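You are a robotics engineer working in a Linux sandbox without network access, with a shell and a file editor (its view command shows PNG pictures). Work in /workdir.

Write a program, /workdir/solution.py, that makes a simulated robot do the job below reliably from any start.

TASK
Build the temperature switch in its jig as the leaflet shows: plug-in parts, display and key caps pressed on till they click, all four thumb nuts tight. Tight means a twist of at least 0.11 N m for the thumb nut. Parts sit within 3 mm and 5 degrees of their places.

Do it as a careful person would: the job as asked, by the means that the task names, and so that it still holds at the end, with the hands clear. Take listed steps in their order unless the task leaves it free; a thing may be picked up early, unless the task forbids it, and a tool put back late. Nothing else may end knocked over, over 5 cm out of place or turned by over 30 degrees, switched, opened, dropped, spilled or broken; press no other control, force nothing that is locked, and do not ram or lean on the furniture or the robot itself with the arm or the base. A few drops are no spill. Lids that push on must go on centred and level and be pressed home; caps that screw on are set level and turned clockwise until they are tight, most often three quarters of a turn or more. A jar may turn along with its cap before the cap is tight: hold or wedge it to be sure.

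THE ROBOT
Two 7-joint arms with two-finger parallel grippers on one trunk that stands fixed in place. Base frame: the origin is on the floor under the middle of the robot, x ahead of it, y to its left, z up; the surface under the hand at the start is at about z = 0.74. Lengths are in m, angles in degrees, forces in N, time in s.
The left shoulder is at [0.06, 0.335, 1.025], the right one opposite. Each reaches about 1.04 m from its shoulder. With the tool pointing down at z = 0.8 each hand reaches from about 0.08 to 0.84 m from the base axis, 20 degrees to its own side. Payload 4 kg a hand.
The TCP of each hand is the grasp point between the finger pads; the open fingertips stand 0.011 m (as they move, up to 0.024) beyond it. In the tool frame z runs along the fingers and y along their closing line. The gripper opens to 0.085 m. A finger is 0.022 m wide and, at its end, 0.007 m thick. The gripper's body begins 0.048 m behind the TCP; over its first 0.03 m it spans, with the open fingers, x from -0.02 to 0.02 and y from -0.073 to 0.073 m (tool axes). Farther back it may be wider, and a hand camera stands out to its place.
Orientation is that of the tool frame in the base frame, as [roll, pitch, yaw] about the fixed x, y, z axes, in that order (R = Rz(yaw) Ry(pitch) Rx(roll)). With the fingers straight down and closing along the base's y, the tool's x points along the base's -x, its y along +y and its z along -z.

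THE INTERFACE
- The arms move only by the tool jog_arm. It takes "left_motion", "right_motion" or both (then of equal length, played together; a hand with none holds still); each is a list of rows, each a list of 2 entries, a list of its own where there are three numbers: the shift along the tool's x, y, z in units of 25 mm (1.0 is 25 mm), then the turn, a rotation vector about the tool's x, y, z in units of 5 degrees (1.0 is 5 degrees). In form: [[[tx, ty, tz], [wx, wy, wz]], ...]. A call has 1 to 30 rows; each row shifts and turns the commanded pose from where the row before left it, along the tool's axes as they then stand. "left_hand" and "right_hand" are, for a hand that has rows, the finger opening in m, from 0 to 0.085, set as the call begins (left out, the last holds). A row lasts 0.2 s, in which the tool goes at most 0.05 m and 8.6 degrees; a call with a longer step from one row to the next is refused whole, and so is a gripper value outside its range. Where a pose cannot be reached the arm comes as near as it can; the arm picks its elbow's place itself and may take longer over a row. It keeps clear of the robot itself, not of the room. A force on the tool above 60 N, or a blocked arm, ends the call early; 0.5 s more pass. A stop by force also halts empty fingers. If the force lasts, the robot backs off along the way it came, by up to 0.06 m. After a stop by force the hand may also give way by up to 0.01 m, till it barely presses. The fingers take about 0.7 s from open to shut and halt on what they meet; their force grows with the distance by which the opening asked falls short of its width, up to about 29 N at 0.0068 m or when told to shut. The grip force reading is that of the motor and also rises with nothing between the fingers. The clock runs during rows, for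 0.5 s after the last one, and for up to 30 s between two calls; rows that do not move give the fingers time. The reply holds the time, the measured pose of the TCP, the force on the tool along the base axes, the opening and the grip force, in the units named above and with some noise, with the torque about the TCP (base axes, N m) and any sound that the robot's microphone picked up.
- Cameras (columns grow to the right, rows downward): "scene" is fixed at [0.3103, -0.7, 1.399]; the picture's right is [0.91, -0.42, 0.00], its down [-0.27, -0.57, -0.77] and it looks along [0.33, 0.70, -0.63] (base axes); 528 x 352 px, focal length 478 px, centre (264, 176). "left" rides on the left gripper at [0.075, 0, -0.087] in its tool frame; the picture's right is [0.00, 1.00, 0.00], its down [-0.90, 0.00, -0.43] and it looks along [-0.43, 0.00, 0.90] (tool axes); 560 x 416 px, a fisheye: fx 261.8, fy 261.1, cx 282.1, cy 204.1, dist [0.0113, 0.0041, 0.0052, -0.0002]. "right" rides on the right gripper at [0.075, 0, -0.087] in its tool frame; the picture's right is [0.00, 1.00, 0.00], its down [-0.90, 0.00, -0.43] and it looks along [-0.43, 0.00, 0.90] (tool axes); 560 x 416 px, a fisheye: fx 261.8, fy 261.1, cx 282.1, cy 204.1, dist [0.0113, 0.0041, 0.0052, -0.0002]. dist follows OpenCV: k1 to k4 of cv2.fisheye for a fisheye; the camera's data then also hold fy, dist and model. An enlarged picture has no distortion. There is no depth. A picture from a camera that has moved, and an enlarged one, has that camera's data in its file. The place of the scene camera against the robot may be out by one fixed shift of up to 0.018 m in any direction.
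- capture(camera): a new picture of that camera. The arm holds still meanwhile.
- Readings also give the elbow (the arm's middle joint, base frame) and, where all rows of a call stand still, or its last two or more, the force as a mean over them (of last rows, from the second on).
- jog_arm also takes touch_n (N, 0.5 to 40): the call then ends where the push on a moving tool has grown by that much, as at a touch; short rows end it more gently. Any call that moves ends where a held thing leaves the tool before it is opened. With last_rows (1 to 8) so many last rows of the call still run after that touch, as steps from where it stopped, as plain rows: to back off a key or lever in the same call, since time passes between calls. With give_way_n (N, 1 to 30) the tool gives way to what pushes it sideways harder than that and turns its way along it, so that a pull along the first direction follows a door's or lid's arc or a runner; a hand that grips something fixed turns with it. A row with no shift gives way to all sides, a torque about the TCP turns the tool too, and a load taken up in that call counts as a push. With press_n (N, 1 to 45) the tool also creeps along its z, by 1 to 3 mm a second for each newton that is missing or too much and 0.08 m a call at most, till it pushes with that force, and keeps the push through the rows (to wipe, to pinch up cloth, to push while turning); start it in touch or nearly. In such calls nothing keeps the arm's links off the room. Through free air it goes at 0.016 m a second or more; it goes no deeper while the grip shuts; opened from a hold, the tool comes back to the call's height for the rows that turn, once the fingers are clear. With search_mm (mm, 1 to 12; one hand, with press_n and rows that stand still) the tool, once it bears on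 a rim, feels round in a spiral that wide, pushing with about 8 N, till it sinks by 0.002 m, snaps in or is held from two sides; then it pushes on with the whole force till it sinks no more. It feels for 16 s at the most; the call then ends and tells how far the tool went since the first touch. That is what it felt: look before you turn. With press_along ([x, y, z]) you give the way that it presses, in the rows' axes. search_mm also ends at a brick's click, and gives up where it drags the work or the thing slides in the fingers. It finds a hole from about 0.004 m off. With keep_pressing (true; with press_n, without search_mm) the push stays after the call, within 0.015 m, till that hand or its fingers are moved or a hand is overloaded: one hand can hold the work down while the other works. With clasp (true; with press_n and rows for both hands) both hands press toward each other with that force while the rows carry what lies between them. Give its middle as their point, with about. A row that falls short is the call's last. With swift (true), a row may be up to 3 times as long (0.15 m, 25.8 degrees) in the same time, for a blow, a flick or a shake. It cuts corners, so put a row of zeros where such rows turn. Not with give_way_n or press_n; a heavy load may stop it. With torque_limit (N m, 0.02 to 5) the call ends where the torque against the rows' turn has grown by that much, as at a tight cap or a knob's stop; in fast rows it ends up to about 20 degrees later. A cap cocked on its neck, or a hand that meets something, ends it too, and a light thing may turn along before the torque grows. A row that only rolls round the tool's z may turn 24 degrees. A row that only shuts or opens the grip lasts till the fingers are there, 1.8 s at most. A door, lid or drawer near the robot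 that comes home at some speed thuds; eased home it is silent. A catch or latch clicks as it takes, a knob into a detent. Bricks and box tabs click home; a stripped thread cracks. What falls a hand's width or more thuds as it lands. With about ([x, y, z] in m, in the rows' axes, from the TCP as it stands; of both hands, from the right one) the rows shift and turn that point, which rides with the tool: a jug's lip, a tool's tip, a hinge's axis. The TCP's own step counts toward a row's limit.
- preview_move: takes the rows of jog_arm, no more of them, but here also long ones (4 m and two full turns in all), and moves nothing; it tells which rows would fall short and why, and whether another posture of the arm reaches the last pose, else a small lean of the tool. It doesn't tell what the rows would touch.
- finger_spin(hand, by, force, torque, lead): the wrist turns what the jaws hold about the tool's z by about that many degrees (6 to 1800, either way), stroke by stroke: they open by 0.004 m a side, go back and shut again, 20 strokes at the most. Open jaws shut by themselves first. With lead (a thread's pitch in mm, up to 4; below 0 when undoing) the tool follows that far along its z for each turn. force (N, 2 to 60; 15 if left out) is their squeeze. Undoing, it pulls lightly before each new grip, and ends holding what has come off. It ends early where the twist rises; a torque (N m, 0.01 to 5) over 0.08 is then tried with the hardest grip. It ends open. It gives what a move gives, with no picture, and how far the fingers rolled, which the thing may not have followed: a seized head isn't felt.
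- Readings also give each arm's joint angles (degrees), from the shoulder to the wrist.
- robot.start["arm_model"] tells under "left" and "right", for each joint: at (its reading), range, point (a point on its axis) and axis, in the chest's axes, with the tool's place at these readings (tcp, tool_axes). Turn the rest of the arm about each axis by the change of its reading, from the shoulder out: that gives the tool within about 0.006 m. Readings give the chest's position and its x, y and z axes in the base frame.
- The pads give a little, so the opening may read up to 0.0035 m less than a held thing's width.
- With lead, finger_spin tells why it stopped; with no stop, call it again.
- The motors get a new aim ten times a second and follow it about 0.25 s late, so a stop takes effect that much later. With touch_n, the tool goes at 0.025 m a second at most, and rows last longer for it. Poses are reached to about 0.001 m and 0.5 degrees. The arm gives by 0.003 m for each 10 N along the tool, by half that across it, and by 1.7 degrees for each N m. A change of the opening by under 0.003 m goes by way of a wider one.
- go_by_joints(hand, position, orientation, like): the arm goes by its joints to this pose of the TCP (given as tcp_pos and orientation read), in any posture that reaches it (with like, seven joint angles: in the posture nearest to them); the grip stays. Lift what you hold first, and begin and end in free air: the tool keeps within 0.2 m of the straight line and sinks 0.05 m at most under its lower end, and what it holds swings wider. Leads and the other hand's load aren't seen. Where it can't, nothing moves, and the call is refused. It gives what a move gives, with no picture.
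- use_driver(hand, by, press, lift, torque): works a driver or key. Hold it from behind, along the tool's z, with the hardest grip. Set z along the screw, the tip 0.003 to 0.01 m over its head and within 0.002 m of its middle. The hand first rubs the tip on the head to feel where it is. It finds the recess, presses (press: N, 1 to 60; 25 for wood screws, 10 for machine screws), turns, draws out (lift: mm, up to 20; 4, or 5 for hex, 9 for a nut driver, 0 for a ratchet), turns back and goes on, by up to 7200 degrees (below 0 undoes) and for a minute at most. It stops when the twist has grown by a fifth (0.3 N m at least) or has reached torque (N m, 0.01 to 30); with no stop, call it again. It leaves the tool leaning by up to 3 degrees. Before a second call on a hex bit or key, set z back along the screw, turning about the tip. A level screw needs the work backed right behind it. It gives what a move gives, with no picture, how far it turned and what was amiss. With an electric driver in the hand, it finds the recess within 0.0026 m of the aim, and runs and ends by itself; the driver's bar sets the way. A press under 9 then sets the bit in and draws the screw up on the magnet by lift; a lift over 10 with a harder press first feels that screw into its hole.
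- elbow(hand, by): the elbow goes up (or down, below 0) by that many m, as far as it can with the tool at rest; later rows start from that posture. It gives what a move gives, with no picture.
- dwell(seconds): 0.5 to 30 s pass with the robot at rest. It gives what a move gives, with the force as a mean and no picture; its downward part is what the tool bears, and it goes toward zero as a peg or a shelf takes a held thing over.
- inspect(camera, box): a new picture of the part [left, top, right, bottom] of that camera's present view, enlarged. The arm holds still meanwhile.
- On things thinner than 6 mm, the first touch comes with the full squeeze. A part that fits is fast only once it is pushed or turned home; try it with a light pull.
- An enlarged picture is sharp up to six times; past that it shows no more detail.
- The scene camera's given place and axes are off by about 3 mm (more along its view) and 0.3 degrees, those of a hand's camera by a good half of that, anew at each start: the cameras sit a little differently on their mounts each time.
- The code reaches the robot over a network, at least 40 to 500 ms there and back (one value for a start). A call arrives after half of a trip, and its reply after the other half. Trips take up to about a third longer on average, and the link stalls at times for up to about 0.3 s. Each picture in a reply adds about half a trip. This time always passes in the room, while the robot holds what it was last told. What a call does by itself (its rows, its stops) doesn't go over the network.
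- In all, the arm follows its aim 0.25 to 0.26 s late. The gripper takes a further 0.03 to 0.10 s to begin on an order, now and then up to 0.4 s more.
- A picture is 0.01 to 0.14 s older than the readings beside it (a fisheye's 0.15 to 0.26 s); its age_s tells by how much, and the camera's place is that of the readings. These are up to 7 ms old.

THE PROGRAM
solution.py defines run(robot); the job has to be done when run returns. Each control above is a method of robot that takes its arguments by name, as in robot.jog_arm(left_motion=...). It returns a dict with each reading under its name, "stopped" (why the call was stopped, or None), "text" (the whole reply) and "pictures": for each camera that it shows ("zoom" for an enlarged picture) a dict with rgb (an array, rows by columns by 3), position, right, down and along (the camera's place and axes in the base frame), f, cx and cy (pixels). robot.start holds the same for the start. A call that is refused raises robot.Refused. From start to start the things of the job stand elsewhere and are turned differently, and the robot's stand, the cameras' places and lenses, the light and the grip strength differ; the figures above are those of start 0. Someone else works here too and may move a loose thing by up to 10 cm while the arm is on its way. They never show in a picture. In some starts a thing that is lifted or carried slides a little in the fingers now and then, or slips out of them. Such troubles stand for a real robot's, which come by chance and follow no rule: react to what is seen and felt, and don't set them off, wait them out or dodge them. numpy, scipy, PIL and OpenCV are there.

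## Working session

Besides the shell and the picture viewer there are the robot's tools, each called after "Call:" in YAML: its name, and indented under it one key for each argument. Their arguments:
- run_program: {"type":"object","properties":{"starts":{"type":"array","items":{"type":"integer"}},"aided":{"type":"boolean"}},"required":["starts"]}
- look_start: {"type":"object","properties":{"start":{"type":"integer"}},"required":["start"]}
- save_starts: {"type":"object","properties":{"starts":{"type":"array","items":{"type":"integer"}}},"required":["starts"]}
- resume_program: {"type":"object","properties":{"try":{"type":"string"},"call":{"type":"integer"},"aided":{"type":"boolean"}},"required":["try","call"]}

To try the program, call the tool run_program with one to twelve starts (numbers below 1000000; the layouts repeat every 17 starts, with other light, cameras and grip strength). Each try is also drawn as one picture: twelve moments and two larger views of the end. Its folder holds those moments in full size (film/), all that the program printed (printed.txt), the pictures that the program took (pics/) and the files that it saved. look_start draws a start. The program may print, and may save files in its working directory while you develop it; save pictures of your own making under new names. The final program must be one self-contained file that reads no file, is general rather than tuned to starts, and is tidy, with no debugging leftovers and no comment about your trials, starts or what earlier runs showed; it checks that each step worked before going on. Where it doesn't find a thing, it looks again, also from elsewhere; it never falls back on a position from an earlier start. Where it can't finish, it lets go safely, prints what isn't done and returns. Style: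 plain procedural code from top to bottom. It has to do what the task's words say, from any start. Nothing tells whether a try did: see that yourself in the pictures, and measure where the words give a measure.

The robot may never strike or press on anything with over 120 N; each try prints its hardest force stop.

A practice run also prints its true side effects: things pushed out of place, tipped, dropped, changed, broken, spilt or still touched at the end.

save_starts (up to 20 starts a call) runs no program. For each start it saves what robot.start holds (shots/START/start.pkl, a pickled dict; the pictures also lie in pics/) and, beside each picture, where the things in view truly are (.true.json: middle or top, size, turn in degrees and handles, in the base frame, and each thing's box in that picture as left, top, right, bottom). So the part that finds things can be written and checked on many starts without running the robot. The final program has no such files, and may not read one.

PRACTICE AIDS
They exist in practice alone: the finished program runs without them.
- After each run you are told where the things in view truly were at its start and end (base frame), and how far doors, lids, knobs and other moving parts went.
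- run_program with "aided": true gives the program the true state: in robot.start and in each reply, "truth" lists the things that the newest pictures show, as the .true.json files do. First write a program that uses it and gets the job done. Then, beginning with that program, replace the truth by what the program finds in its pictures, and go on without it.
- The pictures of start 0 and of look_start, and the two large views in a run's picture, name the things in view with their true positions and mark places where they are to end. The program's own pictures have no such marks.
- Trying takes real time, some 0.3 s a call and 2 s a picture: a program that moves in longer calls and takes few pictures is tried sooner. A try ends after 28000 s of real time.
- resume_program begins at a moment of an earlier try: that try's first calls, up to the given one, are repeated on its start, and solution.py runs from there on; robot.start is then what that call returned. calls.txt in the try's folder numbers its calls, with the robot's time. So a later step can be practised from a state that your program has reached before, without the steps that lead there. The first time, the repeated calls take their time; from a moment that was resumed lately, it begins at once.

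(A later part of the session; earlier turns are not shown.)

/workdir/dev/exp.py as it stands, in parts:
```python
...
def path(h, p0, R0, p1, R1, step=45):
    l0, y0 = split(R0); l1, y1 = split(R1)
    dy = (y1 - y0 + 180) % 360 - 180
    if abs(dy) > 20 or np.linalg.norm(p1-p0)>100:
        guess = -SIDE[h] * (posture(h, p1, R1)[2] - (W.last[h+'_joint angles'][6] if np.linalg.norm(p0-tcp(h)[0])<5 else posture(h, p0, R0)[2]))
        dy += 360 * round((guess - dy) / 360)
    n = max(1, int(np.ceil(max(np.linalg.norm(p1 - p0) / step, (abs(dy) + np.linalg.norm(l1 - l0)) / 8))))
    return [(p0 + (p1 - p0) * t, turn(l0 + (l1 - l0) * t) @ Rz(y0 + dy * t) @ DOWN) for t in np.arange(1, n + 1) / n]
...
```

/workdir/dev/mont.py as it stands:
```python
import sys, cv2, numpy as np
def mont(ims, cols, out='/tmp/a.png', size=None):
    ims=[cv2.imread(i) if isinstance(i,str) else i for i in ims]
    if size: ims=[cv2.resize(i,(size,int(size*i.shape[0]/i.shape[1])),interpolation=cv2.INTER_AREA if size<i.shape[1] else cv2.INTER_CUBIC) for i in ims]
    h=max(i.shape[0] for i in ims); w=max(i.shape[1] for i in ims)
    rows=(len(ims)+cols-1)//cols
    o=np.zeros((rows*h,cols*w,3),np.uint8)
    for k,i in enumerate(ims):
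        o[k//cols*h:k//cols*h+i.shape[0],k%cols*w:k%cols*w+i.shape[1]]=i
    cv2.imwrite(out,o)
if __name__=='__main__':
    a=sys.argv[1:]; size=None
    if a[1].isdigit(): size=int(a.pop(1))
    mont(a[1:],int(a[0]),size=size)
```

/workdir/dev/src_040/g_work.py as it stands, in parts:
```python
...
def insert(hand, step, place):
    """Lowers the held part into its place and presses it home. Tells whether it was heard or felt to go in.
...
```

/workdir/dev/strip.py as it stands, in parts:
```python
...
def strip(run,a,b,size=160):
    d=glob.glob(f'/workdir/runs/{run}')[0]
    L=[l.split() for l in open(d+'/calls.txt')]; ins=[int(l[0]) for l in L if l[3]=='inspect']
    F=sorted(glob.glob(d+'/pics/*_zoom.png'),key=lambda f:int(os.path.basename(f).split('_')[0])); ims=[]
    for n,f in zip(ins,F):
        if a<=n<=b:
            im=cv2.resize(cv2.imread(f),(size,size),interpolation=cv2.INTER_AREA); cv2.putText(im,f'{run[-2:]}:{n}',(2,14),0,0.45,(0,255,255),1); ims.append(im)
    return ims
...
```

View /tmp/a.png

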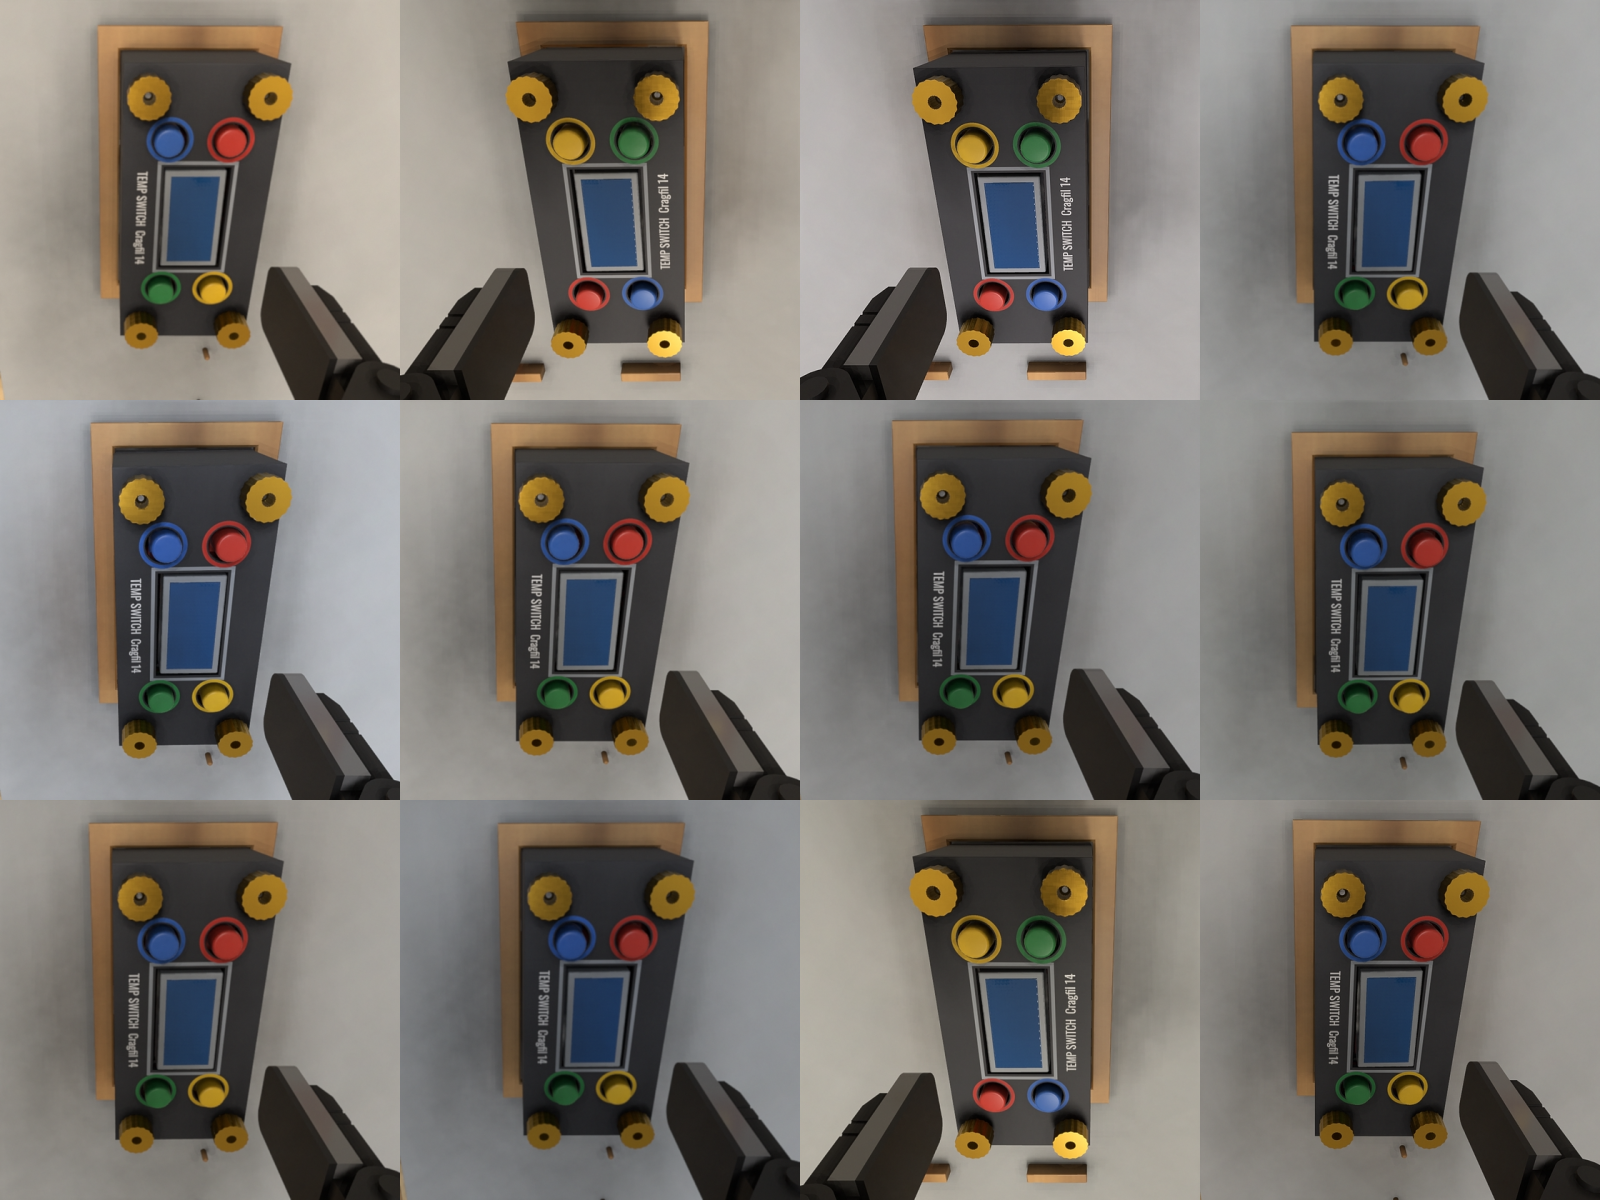

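```bash
cd /workdir && cmp solution.py dev/final_040.py && echo same && wc -l solution.py && cat dev/strip.py && ls -d */ | head -50 && ls -d */*040* 2>/dev/null | head -20
```

```text
same
1513 solution.py
"""strip.py RUN a b [size cols out]: pictures of calls a..b"""
import glob,cv2,sys,os
sys.path.insert(0,'/workdir/dev')
from mont import mont
def strip(run,a,b,size=160):
    d=glob.glob(f'/workdir/runs/{run}')[0]
    L=[l.split() for l in open(d+'/calls.txt')]; ins=[int(l[0]) for l in L if l[3]=='inspect']
    F=sorted(glob.glob(d+'/pics/*_zoom.png'),key=lambda f:int(os.path.basename(f).split('_')[0])); ims=[]
    for n,f in zip(ins,F):
        if a<=n<=b:
            im=cv2.resize(cv2.imread(f),(size,size),interpolation=cv2.INTER_AREA); cv2.putText(im,f'{run[-2:]}:{n}',(2,14),0,0.45,(0,255,255),1); ims.append(im)
    return ims
if __name__=='__main__':
    ims=[]
    for spec in sys.argv[3:]:
        r,a,b=spec.split(':'); ims+=strip(r,int(a),int(b),int(sys.argv[1]))
    mont(ims,int(sys.argv[2]))
dev/
pics/
runs/
shots/
src/
start0/
dev/final_040.py
dev/src_040
runs/040_start78
runs/040_start79
runs/040_start80
runs/040_start81
runs/040_start82
runs/040_start83
runs/040_start84
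runs/040_start85
runs/040_start86
runs/040_start87
runs/040_start88
runs/040_start89
```

```bash
cd /workdir && ls runs/040_start84 && cat runs/040_start84/printed.txt | head -40 && sed -n 115,135p runs/040_start84/calls.txt | cut -c1-220 && sed -n 515,545p runs/040_start84/calls.txt | cut -c1-220
```

```text
calls.txt
film
film.png
pics
printed.txt
solution.py
The temperature switch is built.
115 285.5 s jog_arm
116 288.0 s jog_arm
117 290.9 s jog_arm
118 291.5 s inspect
119 294.6 s jog_arm
120 295.2 s inspect
121 298.6 s jog_arm
122 299.1 s inspect
123 300.0 s inspect
124 303.5 s jog_arm
125 304.1 s inspect
126 304.9 s inspect
127 307.9 s jog_arm
128 311.6 s jog_arm
129 312.2 s inspect
130 313.0 s inspect
131 316.5 s jog_arm
132 317.1 s inspect
133 317.9 s inspect
134 323.2 s jog_arm
135 326.6 s jog_arm
515 1375.3 s inspect
516 1378.4 s jog_arm
517 1378.9 s inspect
518 1412.2 s jog_arm
519 1412.8 s inspect
520 1416.5 s jog_arm
521 1417.0 s inspect
522 1450.3 s jog_arm
523 1450.9 s inspect
524 1454.0 s jog_arm
525 1454.6 s inspect
526 1487.7 s jog_arm
527 1488.3 s inspect
528 1489.0 s inspect
529 1492.5 s jog_arm
530 1493.0 s inspect
531 1493.8 s inspect
532 1496.8 s jog_arm
533 1500.4 s jog_arm
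534 1501.0 s inspect
535 1501.8 s inspect
536 1505.3 s jog_arm
537 1505.9 s inspect
538 1506.7 s inspect
539 1512.3 s jog_arm
540 1516.3 s jog_arm
541 1516.8 s inspect
542 1519.9 s jog_arm
543 1520.5 s inspect
544 1529.8 s jog_arm
545 1533.1 s jog_arm
```

```bash
cd /workdir && python3 dev/strip.py 150 12 040_start79:85:135 040_start81:90:140 040_start84:100:150 && cp /tmp/a.png /tmp/a1.png; python3 -c "
import cv2;print(cv2.imread('/tmp/a1.png').shape)"
```

```text
(750, 1800, 3)
```

View /tmp/a1.png

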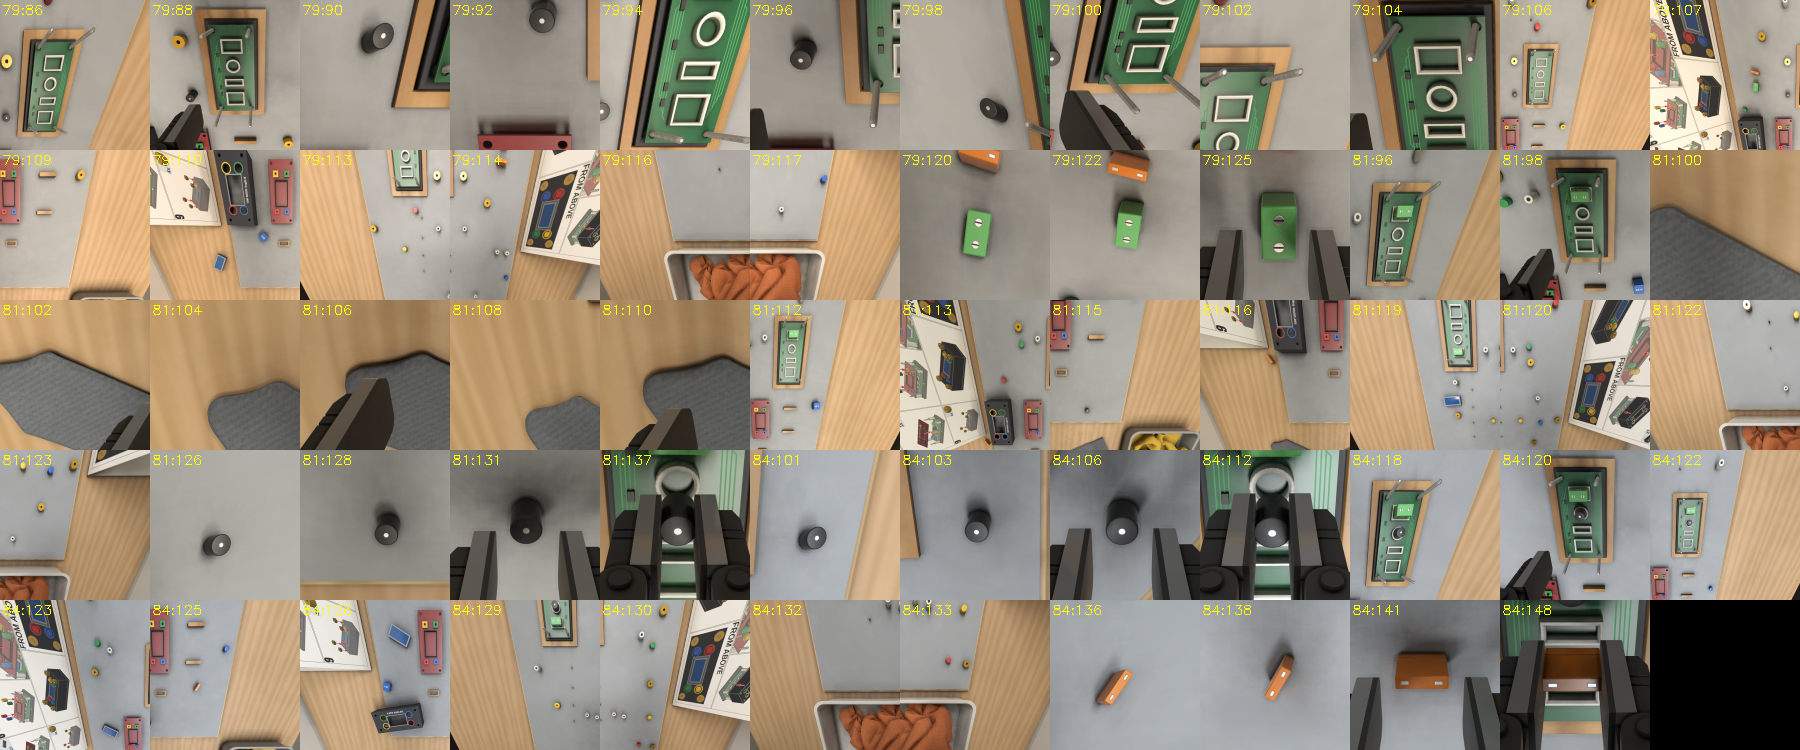

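```bash
cd /workdir && python3 - <<'E'
import sys,cv2,numpy as np
sys.path.insert(0,'dev')
from strip import strip
specs=[(81,297),(81,534),(82,725),(83,257),(83,581),(84,527),(85,508),(86,529),(87,571),(88,221)]
rows=[]
for s,c in specs:
    a=strip(f'040_start{s}',c-70,c-1,130)[-10:]
    b=strip(f'040_start{s}',c,c+60,130)
    b=b[8:12]
    r=a+b
    while len(r)<14: r.append(np.zeros((130,130,3),np.uint8))
    rows.append(np.hstack(r))
cv2.imwrite('/tmp/a2.png',np.vstack(rows))
E
```

```text
(no output)
```

View /tmp/a2.png

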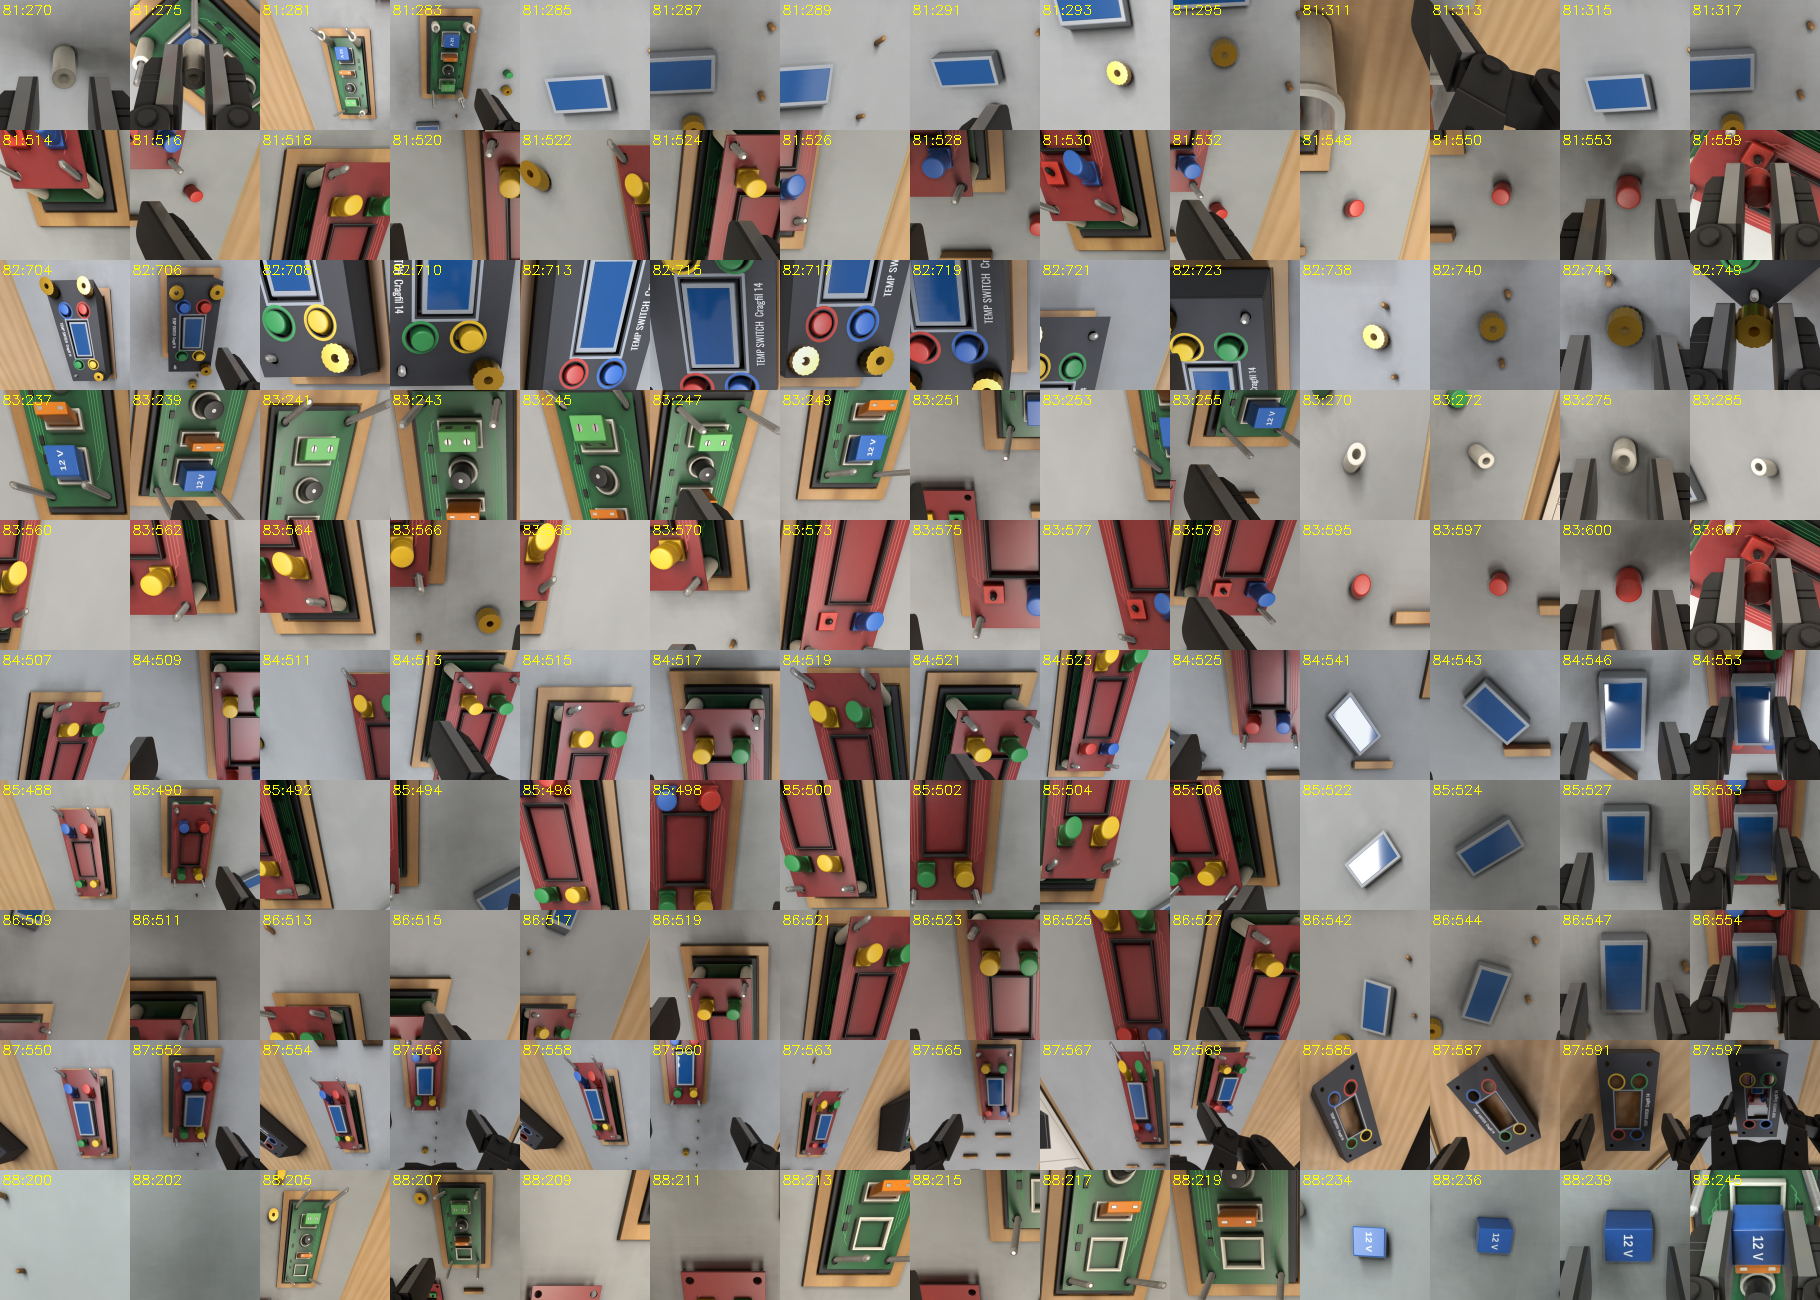

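```bash
cd /workdir && python3 - <<'E'
import sys,cv2,numpy as np
sys.path.insert(0,'dev')
from strip import strip
specs=[(81,297),(81,534),(82,725),(83,257),(83,581),(84,527),(85,508),(86,529),(87,571),(88,221)]
rows=[]
for s,c in specs:
    a=strip(f'040_start{s}',c-130,c-1,130)
    if (s,c)==(81,297): r=strip(f'040_start{s}',315,400,130)[:14]
    else: r=a[-24:-10]
    while len(r)<14: r.append(np.zeros((130,130,3),np.uint8))
    rows.append(np.hstack(r))
cv2.imwrite('/tmp/a3.png',np.vstack(rows))
E
```

```text
(no output)
```

View /tmp/a3.png

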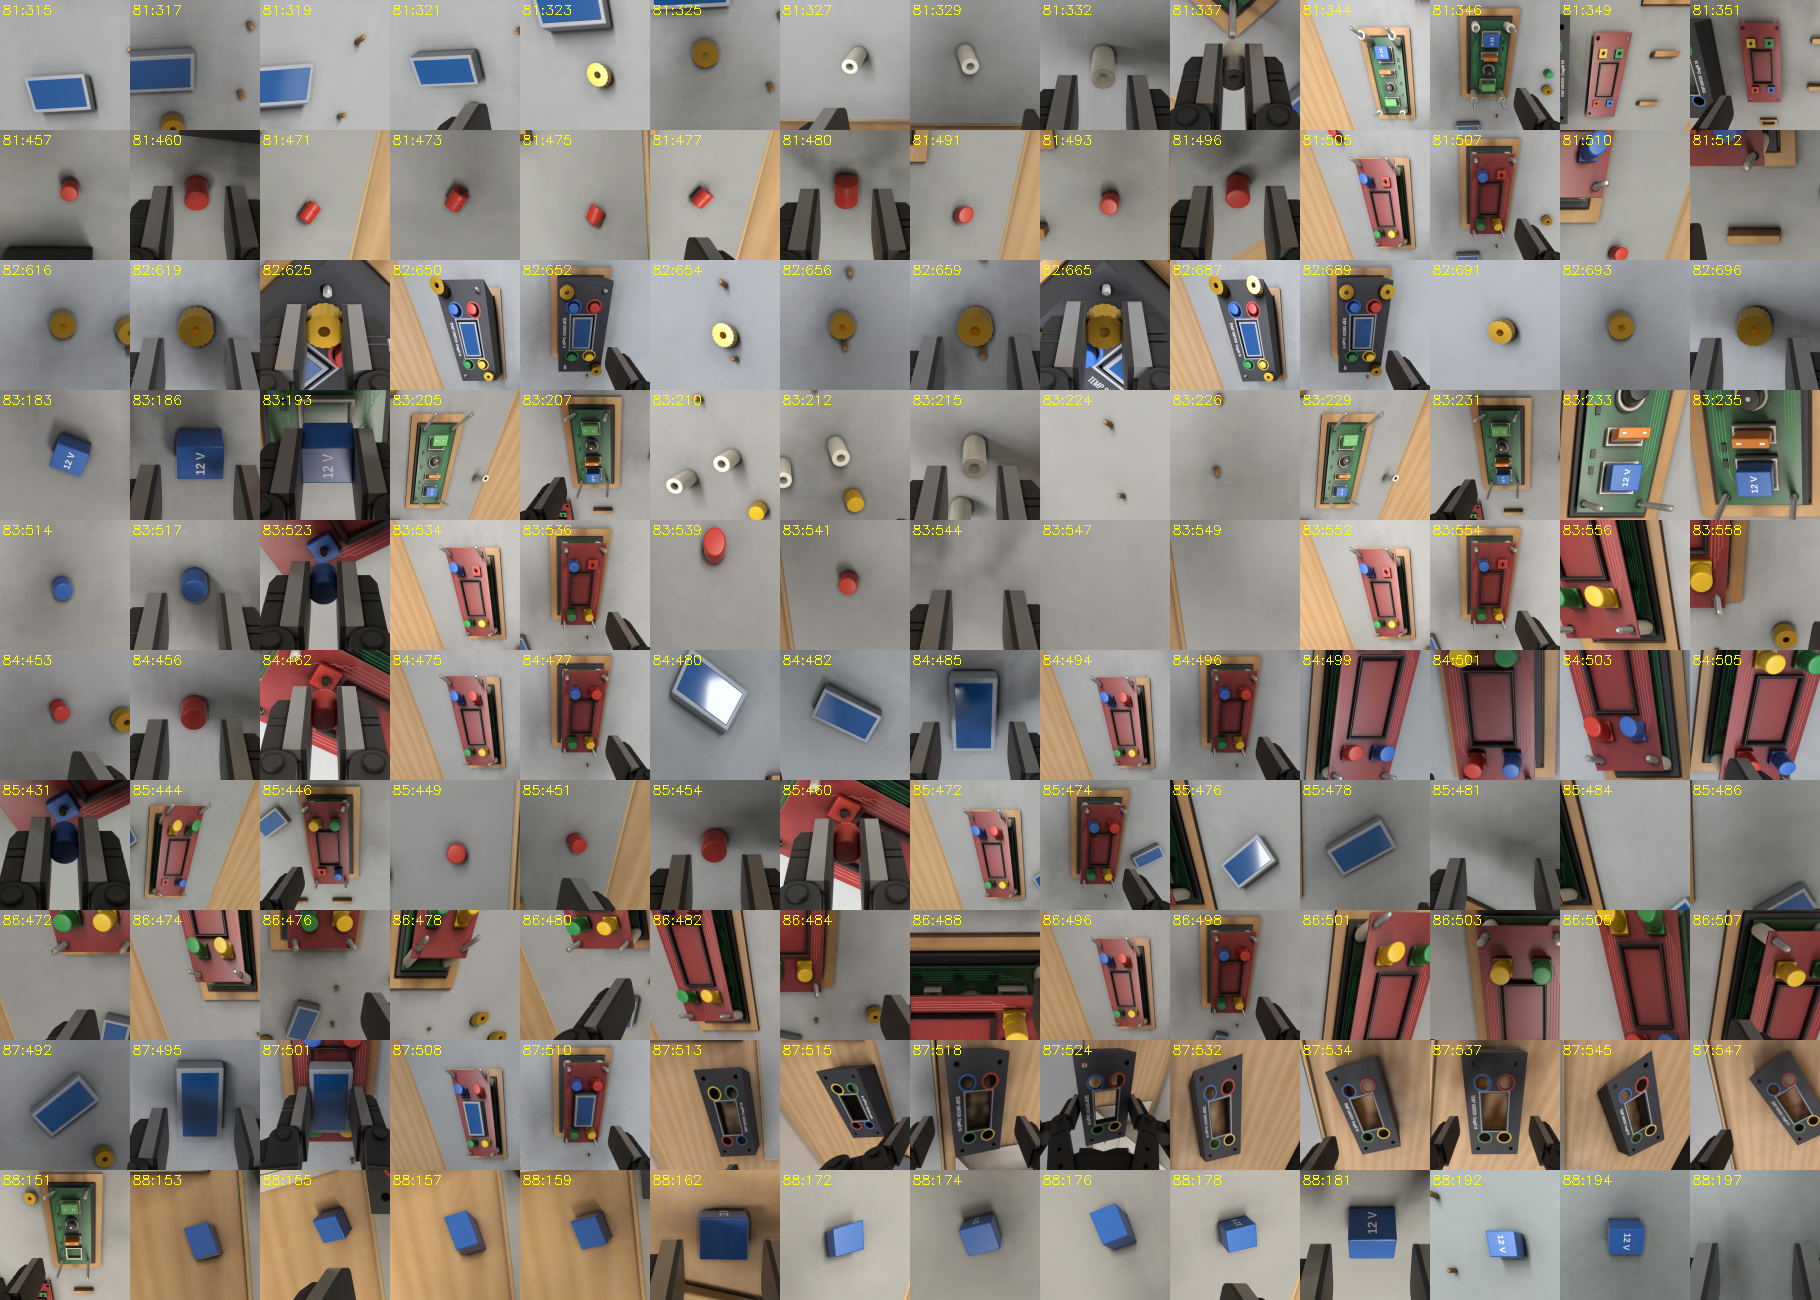

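```bash
cd /workdir && grep -n "^def " solution.py | sed -n 1,200p
```

```text
27:def unit(v):
31:def shift(*v):
37:def turn(rotation_vector):
43:def inverse(pose):
47:def carry(pose, points):
51:def placed(position, pose):
56:def rotation_of(pose):
60:def angle_between(a, b):
64:def tilt_of(pose):
68:def swing(a, b):
73:def pointing_down(position, yaw):
79:def tool(hand):
85:def opening(hand):
89:def tip_length(width):
94:def shoulder(hand):
98:def posture(hand, poses, swivel=30):
111:def reachable(hand, poses):
121:def lean_and_yaw(pose):
127:def rows_between(hand, start, goal, step):
147:def jog(hand, rows, width=None, **options):
161:def move(hand, *goals, step=45, rest=1, width=None, **options):
174:def settle(hand, goal, within):
182:def hand_points(width):
195:def hand_and_load():
201:def hang_of(pose):
206:def hang_between(*poses):
213:def above(pose, hang=None):
219:def drawn_in(hand, pose):
228:def park(hand):
244:def travel(hand, goal, rest=1, width=None):
258:def take_turn(hand):
271:def line(start, end, normal_a=Z, normal_b=Z, radius=0.0):
279:def ring(x, y, z, diameter, normal=Z, rounding=None):
288:def polygon(corners, normal=Z):
292:def rectangle(x, y, z, length, width, normal=Z):
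296:def shaft(x, y, low, high, diameter):
301:def block(size, rounding=0.5):
309:def cylinder(size, rounding=0.5):
313:def model(colour, area, size, shape, marks=(), rounding=0.5, **traits):
326:def corners_of(part):
330:def middle_of(part, pose):
334:def extent(part, direction):
340:def socket_walls(x, length, width, top):
344:def at_each(places, make):
402:def seat(name, host, x, y, z, entry, closing=0, rests=0):
422:def stated_camera(picture):
428:def view_of(hand, picture):
435:def look(hand, point, radius):
445:def camera_of(view):
449:def pixels(view, points, to_camera=None):
454:def sample(view, places):
459:def in_picture(view, places):
463:def from_above(view, corner, shape, cell):
472:def onto_level(view, points, z):
478:def colours(hand, tones, ground_light):
498:def outline(part, pose, view):
511:def edge_maps(view, corner, count, cell):
523:def search(part, views, guesses, span, earlier=()):
546:def match_edges(part, pose, view, reach):
567:def nudge(part, pose, change):
576:def fit(part, views, pose, freedom=FREE, reaches=(1.5, 0.8, 0.4, 0.3), calibrate=False):
604:def agreement(part, views, pose):
611:def share_seen(part, views, pose):
615:def has_colours(part, views, pose):
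626:def legibility(part, views, pose):
637:def resting_poses(part, place, levels, lying):
650:def add_distinct(poses, ranked):
659:def best_fit(part, views, guesses, span, freedom=FREE, earlier=()):
681:def disc(radius):
685:def opened(mask, radius):
689:def painted(heights, points, value):
695:def map_at(grid, points):
700:def overview(offset=(0, 0)):
711:def chart(views):
752:def tall_things(mask):
762:def sharply_outlined(flat):
769:def blobs_in(view, mask, ground, inside, colour):
789:def likeness(part, blob):
796:def encloses(points, point, margin):
801:def covers(part, pose, point, margin):
805:def on_jig(point, margin=0):
809:def forget(part, pose):
815:def remember(part, pose):
820:def ground_heights():
824:def obstacle_heights():
848:def nearer_hand(place):
852:def close_views(hand, place, radius, wishes=FIRST_LOOKS):
868:def levelled(part, views, pose):
881:def askew(part, pose):
889:def tumbled(part, views, place, levels):
899:def identify(names, views, place, levels):
920:def is_loose(part, pose, share):
935:def examine(name, place):
956:def candidates(name, near, any_colour):
970:def changes_on_assembly():
988:def likely_places(name, near, hint):
1003:def find(name, near, hint=None):
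1007:def feel_height(hand, point):
1015:def calibrated(views, pose):
1029:def set_up():
1056:def obstacle_maps(in_detail=False):
1064:def crowding(poses, gap, maps):
1072:def strain(hand, poses, hang=35):
1080:def upright_grips(part):
1088:def fitting_strain(hand, part, place):
1093:def direct_grasps(part, pose, place, maps):
1109:def grip_frames(part, pose):
1125:def ways_to_rest(part, pose, frame):
1144:def fetching_grasps(part, pose, maps):
1195:def choose_grasp(part, pose, place, failed):
1212:def choose_spot(hand, rest, place):
1255:def back_off(hand, by=12):
1260:def let_go(hand, by):
1266:def holding(hand):
1270:def pick_up(thing, grasp):
1302:def measure_in_hand(hand):
1325:def set_down(hand, rest, place):
1341:def slide_away(hand, point):
1350:def insert(hand, step, place):
1390:def tighten(hand, place):
1414:def place_of(step):
1418:def shifted(part, views, pose):
1425:def check_assembly(hand, step):
1441:def lies_in_place(step, pose):
1446:def do_step(step):
1483:def start(robot):
1494:def build(to_do):
1502:def run(robot):
```

```bash
cd /workdir && for p in "81 455 512" "82 690 710" "83 208 234" "84 478 500" "86 440 500" "87 511 556"; do set -- $p; echo "== $1"; awk -v a=$2 -v b=$3 '$1>=a && $1<=b {printf "%s:%s(%s) ", $1, substr($4,1,4), $2}' runs/040_start$1/calls.txt; echo; done
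```

```text
== 81
455:insp(860.3) 456:jog_(862.8) 457:insp(862.9) 458:jog_(872.7) 459:jog_(875.8) 460:insp(875.9) 461:jog_(878.2) 462:jog_(879.6) 463:jog_(881.0) 464:jog_(889.8) 465:jog_(893.9) 466:jog_(897.2) 467:jog_(899.9) 468:jog_(901.4) 469:jog_(903.8) 470:jog_(909.2) 471:insp(909.4) 472:jog_(911.9) 473:insp(912.0) 474:jog_(915.5) 475:insp(915.6) 476:jog_(918.5) 477:insp(918.6) 478:jog_(928.6) 479:jog_(931.6) 480:insp(931.8) 481:jog_(934.1) 482:jog_(935.5) 483:jog_(936.9) 484:jog_(945.3) 485:jog_(947.5) 486:jog_(951.0) 487:jog_(953.6) 488:jog_(954.9) 489:jog_(957.3) 490:jog_(962.0) 491:insp(962.1) 492:jog_(964.6) 493:insp(964.7) 494:jog_(970.4) 495:jog_(973.5) 496:insp(973.6) 497:jog_(975.9) 498:jog_(977.3) 499:jog_(978.7) 500:jog_(983.9) 501:jog_(985.1) 502:jog_(986.4) 503:jog_(990.0) 504:jog_(993.8) 505:insp(994.0) 506:jog_(996.5) 507:insp(996.6) 508:jog_(1001.1) 509:jog_(1004.5) 510:insp(1004.7) 511:jog_(1007.1) 512:insp(1007.3) 
== 82
690:jog_(1999.6) 691:insp(1999.8) 692:jog_(2002.5) 693:insp(2002.7) 694:jog_(2008.3) 695:jog_(2011.4) 696:insp(2011.6) 697:jog_(2014.1) 698:jog_(2015.6) 699:jog_(2017.2) 700:jog_(2021.0) 701:jog_(2022.8) 702:jog_(2024.1) 703:jog_(2027.3) 704:insp(2027.5) 705:jog_(2030.2) 706:insp(2030.4) 707:jog_(2033.6) 708:insp(2033.8) 709:jog_(2036.5) 710:insp(2036.7) 
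== 83
208:jog_(442.3) 209:jog_(445.8) 210:insp(446.0) 211:jog_(448.6) 212:insp(448.8) 213:jog_(451.9) 214:jog_(454.6) 215:insp(454.8) 216:jog_(457.2) 217:jog_(458.5) 218:jog_(460.1) 219:jog_(461.5) 220:jog_(464.6) 221:jog_(465.9) 222:jog_(467.1) 223:jog_(469.7) 224:insp(469.9) 225:jog_(472.6) 226:insp(472.9) 227:jog_(476.9) 228:jog_(480.6) 229:insp(480.8) 230:jog_(483.4) 231:insp(483.6) 232:jog_(486.6) 233:insp(486.8) 234:jog_(489.3) 
== 84
478:jog_(1163.9) 479:jog_(1168.0) 480:insp(1168.6) 481:jog_(1171.9) 482:insp(1172.4) 483:jog_(1183.5) 484:jog_(1186.7) 485:insp(1187.2) 486:jog_(1190.2) 487:jog_(1192.3) 488:jog_(1194.2) 489:jog_(1198.5) 490:jog_(1200.1) 491:jog_(1201.7) 492:jog_(1206.0) 493:jog_(1210.5) 494:insp(1211.1) 495:jog_(1214.2) 496:insp(1214.7) 497:jog_(1220.0) 498:jog_(1224.1) 499:insp(1224.6) 500:jog_(1227.7) 
== 86
440:jog_(857.7) 441:jog_(859.8) 442:jog_(861.5) 443:jog_(863.7) 444:jog_(865.5) 445:jog_(869.6) 446:insp(869.7) 447:jog_(872.2) 448:insp(872.3) 449:jog_(875.8) 450:insp(875.9) 451:jog_(878.4) 452:insp(878.5) 453:jog_(886.3) 454:jog_(889.2) 455:insp(889.3) 456:jog_(891.4) 457:jog_(894.6) 458:insp(894.8) 459:jog_(897.2) 460:insp(897.3) 461:jog_(902.9) 462:insp(903.0) 463:jog_(905.5) 464:insp(905.6) 465:jog_(908.8) 466:insp(908.9) 467:jog_(911.4) 468:insp(911.5) 469:jog_(917.8) 470:insp(917.9) 471:jog_(920.8) 472:insp(920.9) 473:jog_(927.8) 474:insp(927.9) 475:jog_(930.4) 476:insp(930.5) 477:jog_(963.2) 478:insp(963.3) 479:jog_(966.3) 480:insp(966.4) 481:jog_(998.7) 482:insp(998.8) 483:jog_(1001.3) 484:insp(1001.4) 485:jog_(1035.7) 486:jog_(1039.3) 487:jog_(1041.6) 488:insp(1041.7) 489:jog_(1044.0) 490:jog_(1045.2) 491:jog_(1047.1) 492:jog_(1048.7) 493:jog_(1050.7) 494:jog_(1055.4) 495:jog_(1059.4) 496:insp(1059.5) 497:jog_(1062.0) 498:insp(1062.1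) 499:jog_(1066.8) 500:jog_(1070.5) 
== 87
511:jog_(957.6) 512:jog_(961.3) 513:insp(961.3) 514:jog_(963.8) 515:insp(963.8) 516:jog_(971.7) 517:jog_(974.1) 518:insp(974.1) 519:jog_(976.8) 520:jog_(977.9) 521:jog_(979.3) 522:jog_(980.6) 523:jog_(983.8) 524:insp(983.9) 525:jog_(993.8) 526:jog_(995.0) 527:jog_(998.5) 528:jog_(1001.2) 529:jog_(1002.3) 530:jog_(1004.6) 531:jog_(1007.6) 532:insp(1007.7) 533:jog_(1010.1) 534:insp(1010.1) 535:jog_(1014.0) 536:jog_(1016.4) 537:insp(1016.4) 538:jog_(1019.0) 539:jog_(1020.4) 540:jog_(1021.7) 541:jog_(1023.8) 542:jog_(1025.0) 543:jog_(1026.3) 544:jog_(1028.9) 545:insp(1029.0) 546:jog_(1031.4) 547:insp(1031.4) 548:jog_(1039.4) 549:jog_(1043.3) 550:insp(1043.4) 551:jog_(1046.0) 552:insp(1046.0) 553:jog_(1049.1) 554:insp(1049.2) 555:jog_(1051.5) 556:insp(1051.6) 
```

```bash
cd /workdir && sed -n 1255,1349p solution.py && sed -n 1425,1513p solution.py
```

```text
def back_off(hand, by=12):
    clear = S.aim[hand] @ shift(-Z * by)
    move(hand, clear, above(clear), step=20, rest=0)


def let_go(hand, by):
    jog(hand, [STILL] * 2, opening(hand) + by)
    part, S.held = S.held.part, None
    back_off(hand, 32 if part.large else 12)


def holding(hand):
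    return S.held is not None and opening(hand) > S.held.width - 4


def pick_up(thing, grasp):
    """Checks from just over the part that it is still there, then grips it. Tells whether it is held."""
    part, hand = MODELS[thing.name], grasp.hand
    take_turn(hand)
    goal = grasp.pose @ inverse(grasp.reach)
    standoff = shift(-Z * (24 if part.size[2] < 30 else 34))
    if not travel(hand, goal @ standoff, width=grasp.gap, rest=3):
        return False
    view = look(hand, middle_of(part, grasp.pose), part.size.max() / 2 + 12)
    pose = fit(part, thing.views + [view], grasp.pose, (1, 1, 0.3, 0, 0, 0 if part.round else 2), (0.8, 0.4, 0.3))
    if share_seen(part, [view], fit(part, [view], pose, (0.5, 0.5, 0.5, 0, 0, 0.5), (1.2, 0.8, 0.4))) < 0.4:
        return False
    goal = pose @ inverse(grasp.reach)
    move(hand, goal, step=5, touch_n=4)
    if (inverse(tool(hand)) @ goal)[2, 3] > (2.5 if grasp.rest is None else 4):
        return False
    settle(hand, goal, 0.9)
    middle = middle_of(part, inverse(tool(hand)) @ pose) * [1, 0, 1]
    jog(hand, [STILL] * 3, 0)
    if not -3.6 < opening(hand) - grasp.width < 1.5 + max(0, grasp.gap - grasp.width - 9):
        jog(hand, [STILL] * 2, max(grasp.gap, opening(hand) + 6))
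        return False
    S.held = SimpleNamespace(part=part, pose=shift(middle - middle_of(part, grasp.held)) @ grasp.held, width=grasp.width)
    forget(part, pose)
    if part.socket and 3 < pose[2, 3] - S.mat < 15 and tilt_of(pose) < 2 and not on_jig(pose[:3, 3]):
        S.left_behind.append(carry(pose, corners_of(part) * [1, 1, 0]))
    S.chart_is_new = False
    if part.large and on_jig(pose[:3, 3]):
        return move(hand, shift(Z * STUD_TOP) @ S.aim[hand], step=5, rest=0, touch_n=12) and holding(hand)
    return move(hand, shift(Z * 6) @ S.aim[hand], step=6, rest=0) and holding(hand)


def measure_in_hand(hand):
    """Updates the held part's pose in the hand from a picture. Tells whether it is seen well enough to be fitted.

    One picture tells little of a small part's depth, so one that has slid in the fingers has to be gripped anew."""
    part, now = S.held.part, tool(hand)
    pose = now @ S.held.pose
    views = [look(hand, middle_of(part, pose), part.size.max() / 2 + 14)]
    kept = fit(part, views, pose, (1, 0.2, 0.2, 1, 1, 0.5) if part.large else (1, 0.1, 0, 0, 0.3, 0), (1.5, 0.8, 0.4, 0.3))
    rolls = (0, -12, 12, -24, 24) if part.size[2] > 30 else (0,)
    guesses = [nudge(part, pose, np.array([0, 0, -sunk, roll, pitch, 0]))
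               for sunk, roll, pitch in product(range(-6, 14), rolls, (0, -2, 2, -5, 5, -9, 9, -15, 15, -25, 25))]
    loose = (3, 2, 9, 20, 20, 2) if part.large else (0.3, 0.1, 9, 0, 5, 0)
    slid = max([fit(part, views, guess, loose) for _, guess in search(part, views, guesses, 3 if part.large else 0.5)[:6]],
               key=lambda option: share_seen(part, views, option))
    before, after = (onto_level(views[0], carry(option, corners_of(part)), pose[2, 3]) for option in (pose, slid))
    has_slid = np.linalg.norm(after - before, axis=1).max() > 2 and share_seen(part, views, slid) > share_seen(part, views, kept) - 0.05
    found = slid if has_slid else kept
    if share_seen(part, views, found) < 0.4:
        return False
    S.held.pose = inverse(now) @ found
    return part.large or not has_slid


def set_down(hand, rest, place):
    """Sets the held part down on a free spot, resting as asked. Gives the place where it left the hand."""
    part = S.held.part
    if part.large and tilt_of(rest) < 1 and holding(hand) and travel(hand, drawn_in(hand, above(S.aim[hand])), rest=3):
        measure_in_hand(hand)
    if holding(hand):
        goal, rise = choose_spot(hand, rest, place)
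        if travel(hand, shift(Z * 14) @ goal) and holding(hand):
            move(hand, shift(-Z * (0 if rise else 6)) @ goal, step=2, touch_n=2)
    pose = tool(hand) @ S.held.pose
    if holding(hand):
        remember(part, pose)
    let_go(hand, 8)
    return middle_of(part, pose)


def slide_away(hand, point):
    """Draws a board that lies too near the assembly away from it, with the shut fingers on its top. Gives its new place."""
    way = 25 * S.jig[:3, :3] @ unit(carry(inverse(S.jig), point) * [0.3, 1, 0])
    feel_height(hand, point + 2 * Z)
    move(hand, shift(way) @ S.aim[hand], step=3, press_n=4)
    back_off(hand)
    return point + way


def check_assembly(hand, step):
    """Measures the assembly anew, since the base and the boards have play. Tells whether the part is seen in its place."""
    part, views = MODELS[step.name], close_views(hand, S.jig[:3, 3] + 20 * Z, 80)
    S.hosts['studs'] = shifted(MODELS['studs'], views, S.jig)
    top = [other for other in LEAFLET[:len(S.built) + 1] if MODELS[other.name].large][-1]
    S.hosts[top.name] = shifted(MODELS[top.name], views, place_of(top))
    seen = share_seen(part, views, shifted(part, views, place_of(step))) > 0.45
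    if not seen:
        closer = close_views(hand, middle_of(part, place_of(step)), part.size.max() / 2 + 15, OTHER_LOOKS)
        seen = max(share_seen(part, [view], shifted(part, [view], place_of(step))) for view in closer) > 0.45
    if seen:
        S.built.append((part, place_of(step)))
        S.assembly_views = views
    return seen


def lies_in_place(step, pose):
    error = inverse(place_of(step)) @ pose
    return np.linalg.norm(error[:2, 3]) < 2 and error[2, 3] < step.rests + 1.8 and tilt_of(error) < 6


def do_step(step):
    """Finds the part, brings it into reach and upright if need be, fits it and checks it. Tells whether it sits."""
    part, hint, failed = MODELS[step.name], None, []
    S.clicked = False
    for _ in range(14):
        place = place_of(step)
        thing = find(step.name, place[:3, 3], hint)
        if thing is None:
            return False
        hint, hand = middle_of(part, thing.pose), S.working
        if not lies_in_place(step, thing.pose) or step.clicks and not S.clicked:
            grasp = choose_grasp(part, thing.pose, place, failed)
            beside_jig = part.socket and abs(thing.pose[2, 2]) > 0.9 and on_jig(hint, 45) and not on_jig(hint, -5)
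            if beside_jig and (grasp is None or grasp.cost > 200):
                hint = slide_away(hand, hint)
                continue
            if grasp is None:
                return False
            hand = grasp.hand
            if not pick_up(thing, grasp):
                failed.append(grasp.pose @ inverse(grasp.reach))
                if S.held is None:
                    back_off(hand)
                else:
                    let_go(hand, 6)
                continue
            if grasp.rest is not None or not insert(hand, step, place):
                hint = set_down(hand, np.eye(4) if grasp.rest is None else grasp.rest, place)
                continue
            hint = middle_of(part, place)
            if step.name != 'nut':
                let_go(hand, 5)
        if (step.name != 'nut' or tighten(hand, place)) and check_assembly(hand, step):
            return True
    return False


def start(robot):
    S.robot, S.reply, S.working, S.held, S.clicked = robot, robot.start, None, None, False
    S.aim = {hand: tool(hand) for hand in SIDE}
    S.camera_on_tool = {hand: inverse(tool(hand)) @ stated_camera(robot.start['pictures'][hand]) for hand in SIDE}
    S.mount, S.cast = {hand: np.eye(4) for hand in SIDE}, {hand: np.zeros(2) for hand in SIDE}
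    S.mat, S.wall_distance = 740 + MAT_THICKNESS, np.full(MAP_SHAPE, 1e3, np.float32)
    S.jig, S.hosts, S.built, S.blobs, S.left_behind, S.assembly_views = None, {}, [], [], [], []
    for hand in SIDE:
        park(hand)


def build(to_do):
    """Strikes each step from the list as it is done. In the end each nut is tried again, as the others may have eased it."""
    while to_do and do_step(to_do[0]):
        to_do.pop(0)
    if not to_do:
        to_do += [step for step in LEAFLET if step.name == 'nut' and not tighten(S.working, place_of(step))]


def run(robot):
    to_do = list(LEAFLET)
    start(robot)
    try:
        if set_up():
            build(to_do)
    except robot.Refused as refusal:
        print('A call was refused:', refusal)
    if S.held is not None:
        set_down(S.working, np.eye(4), S.jig)
    park(S.working)
    print('Not done: ' + ', '.join(step.name for step in to_do) if to_do else 'The temperature switch is built.')
```

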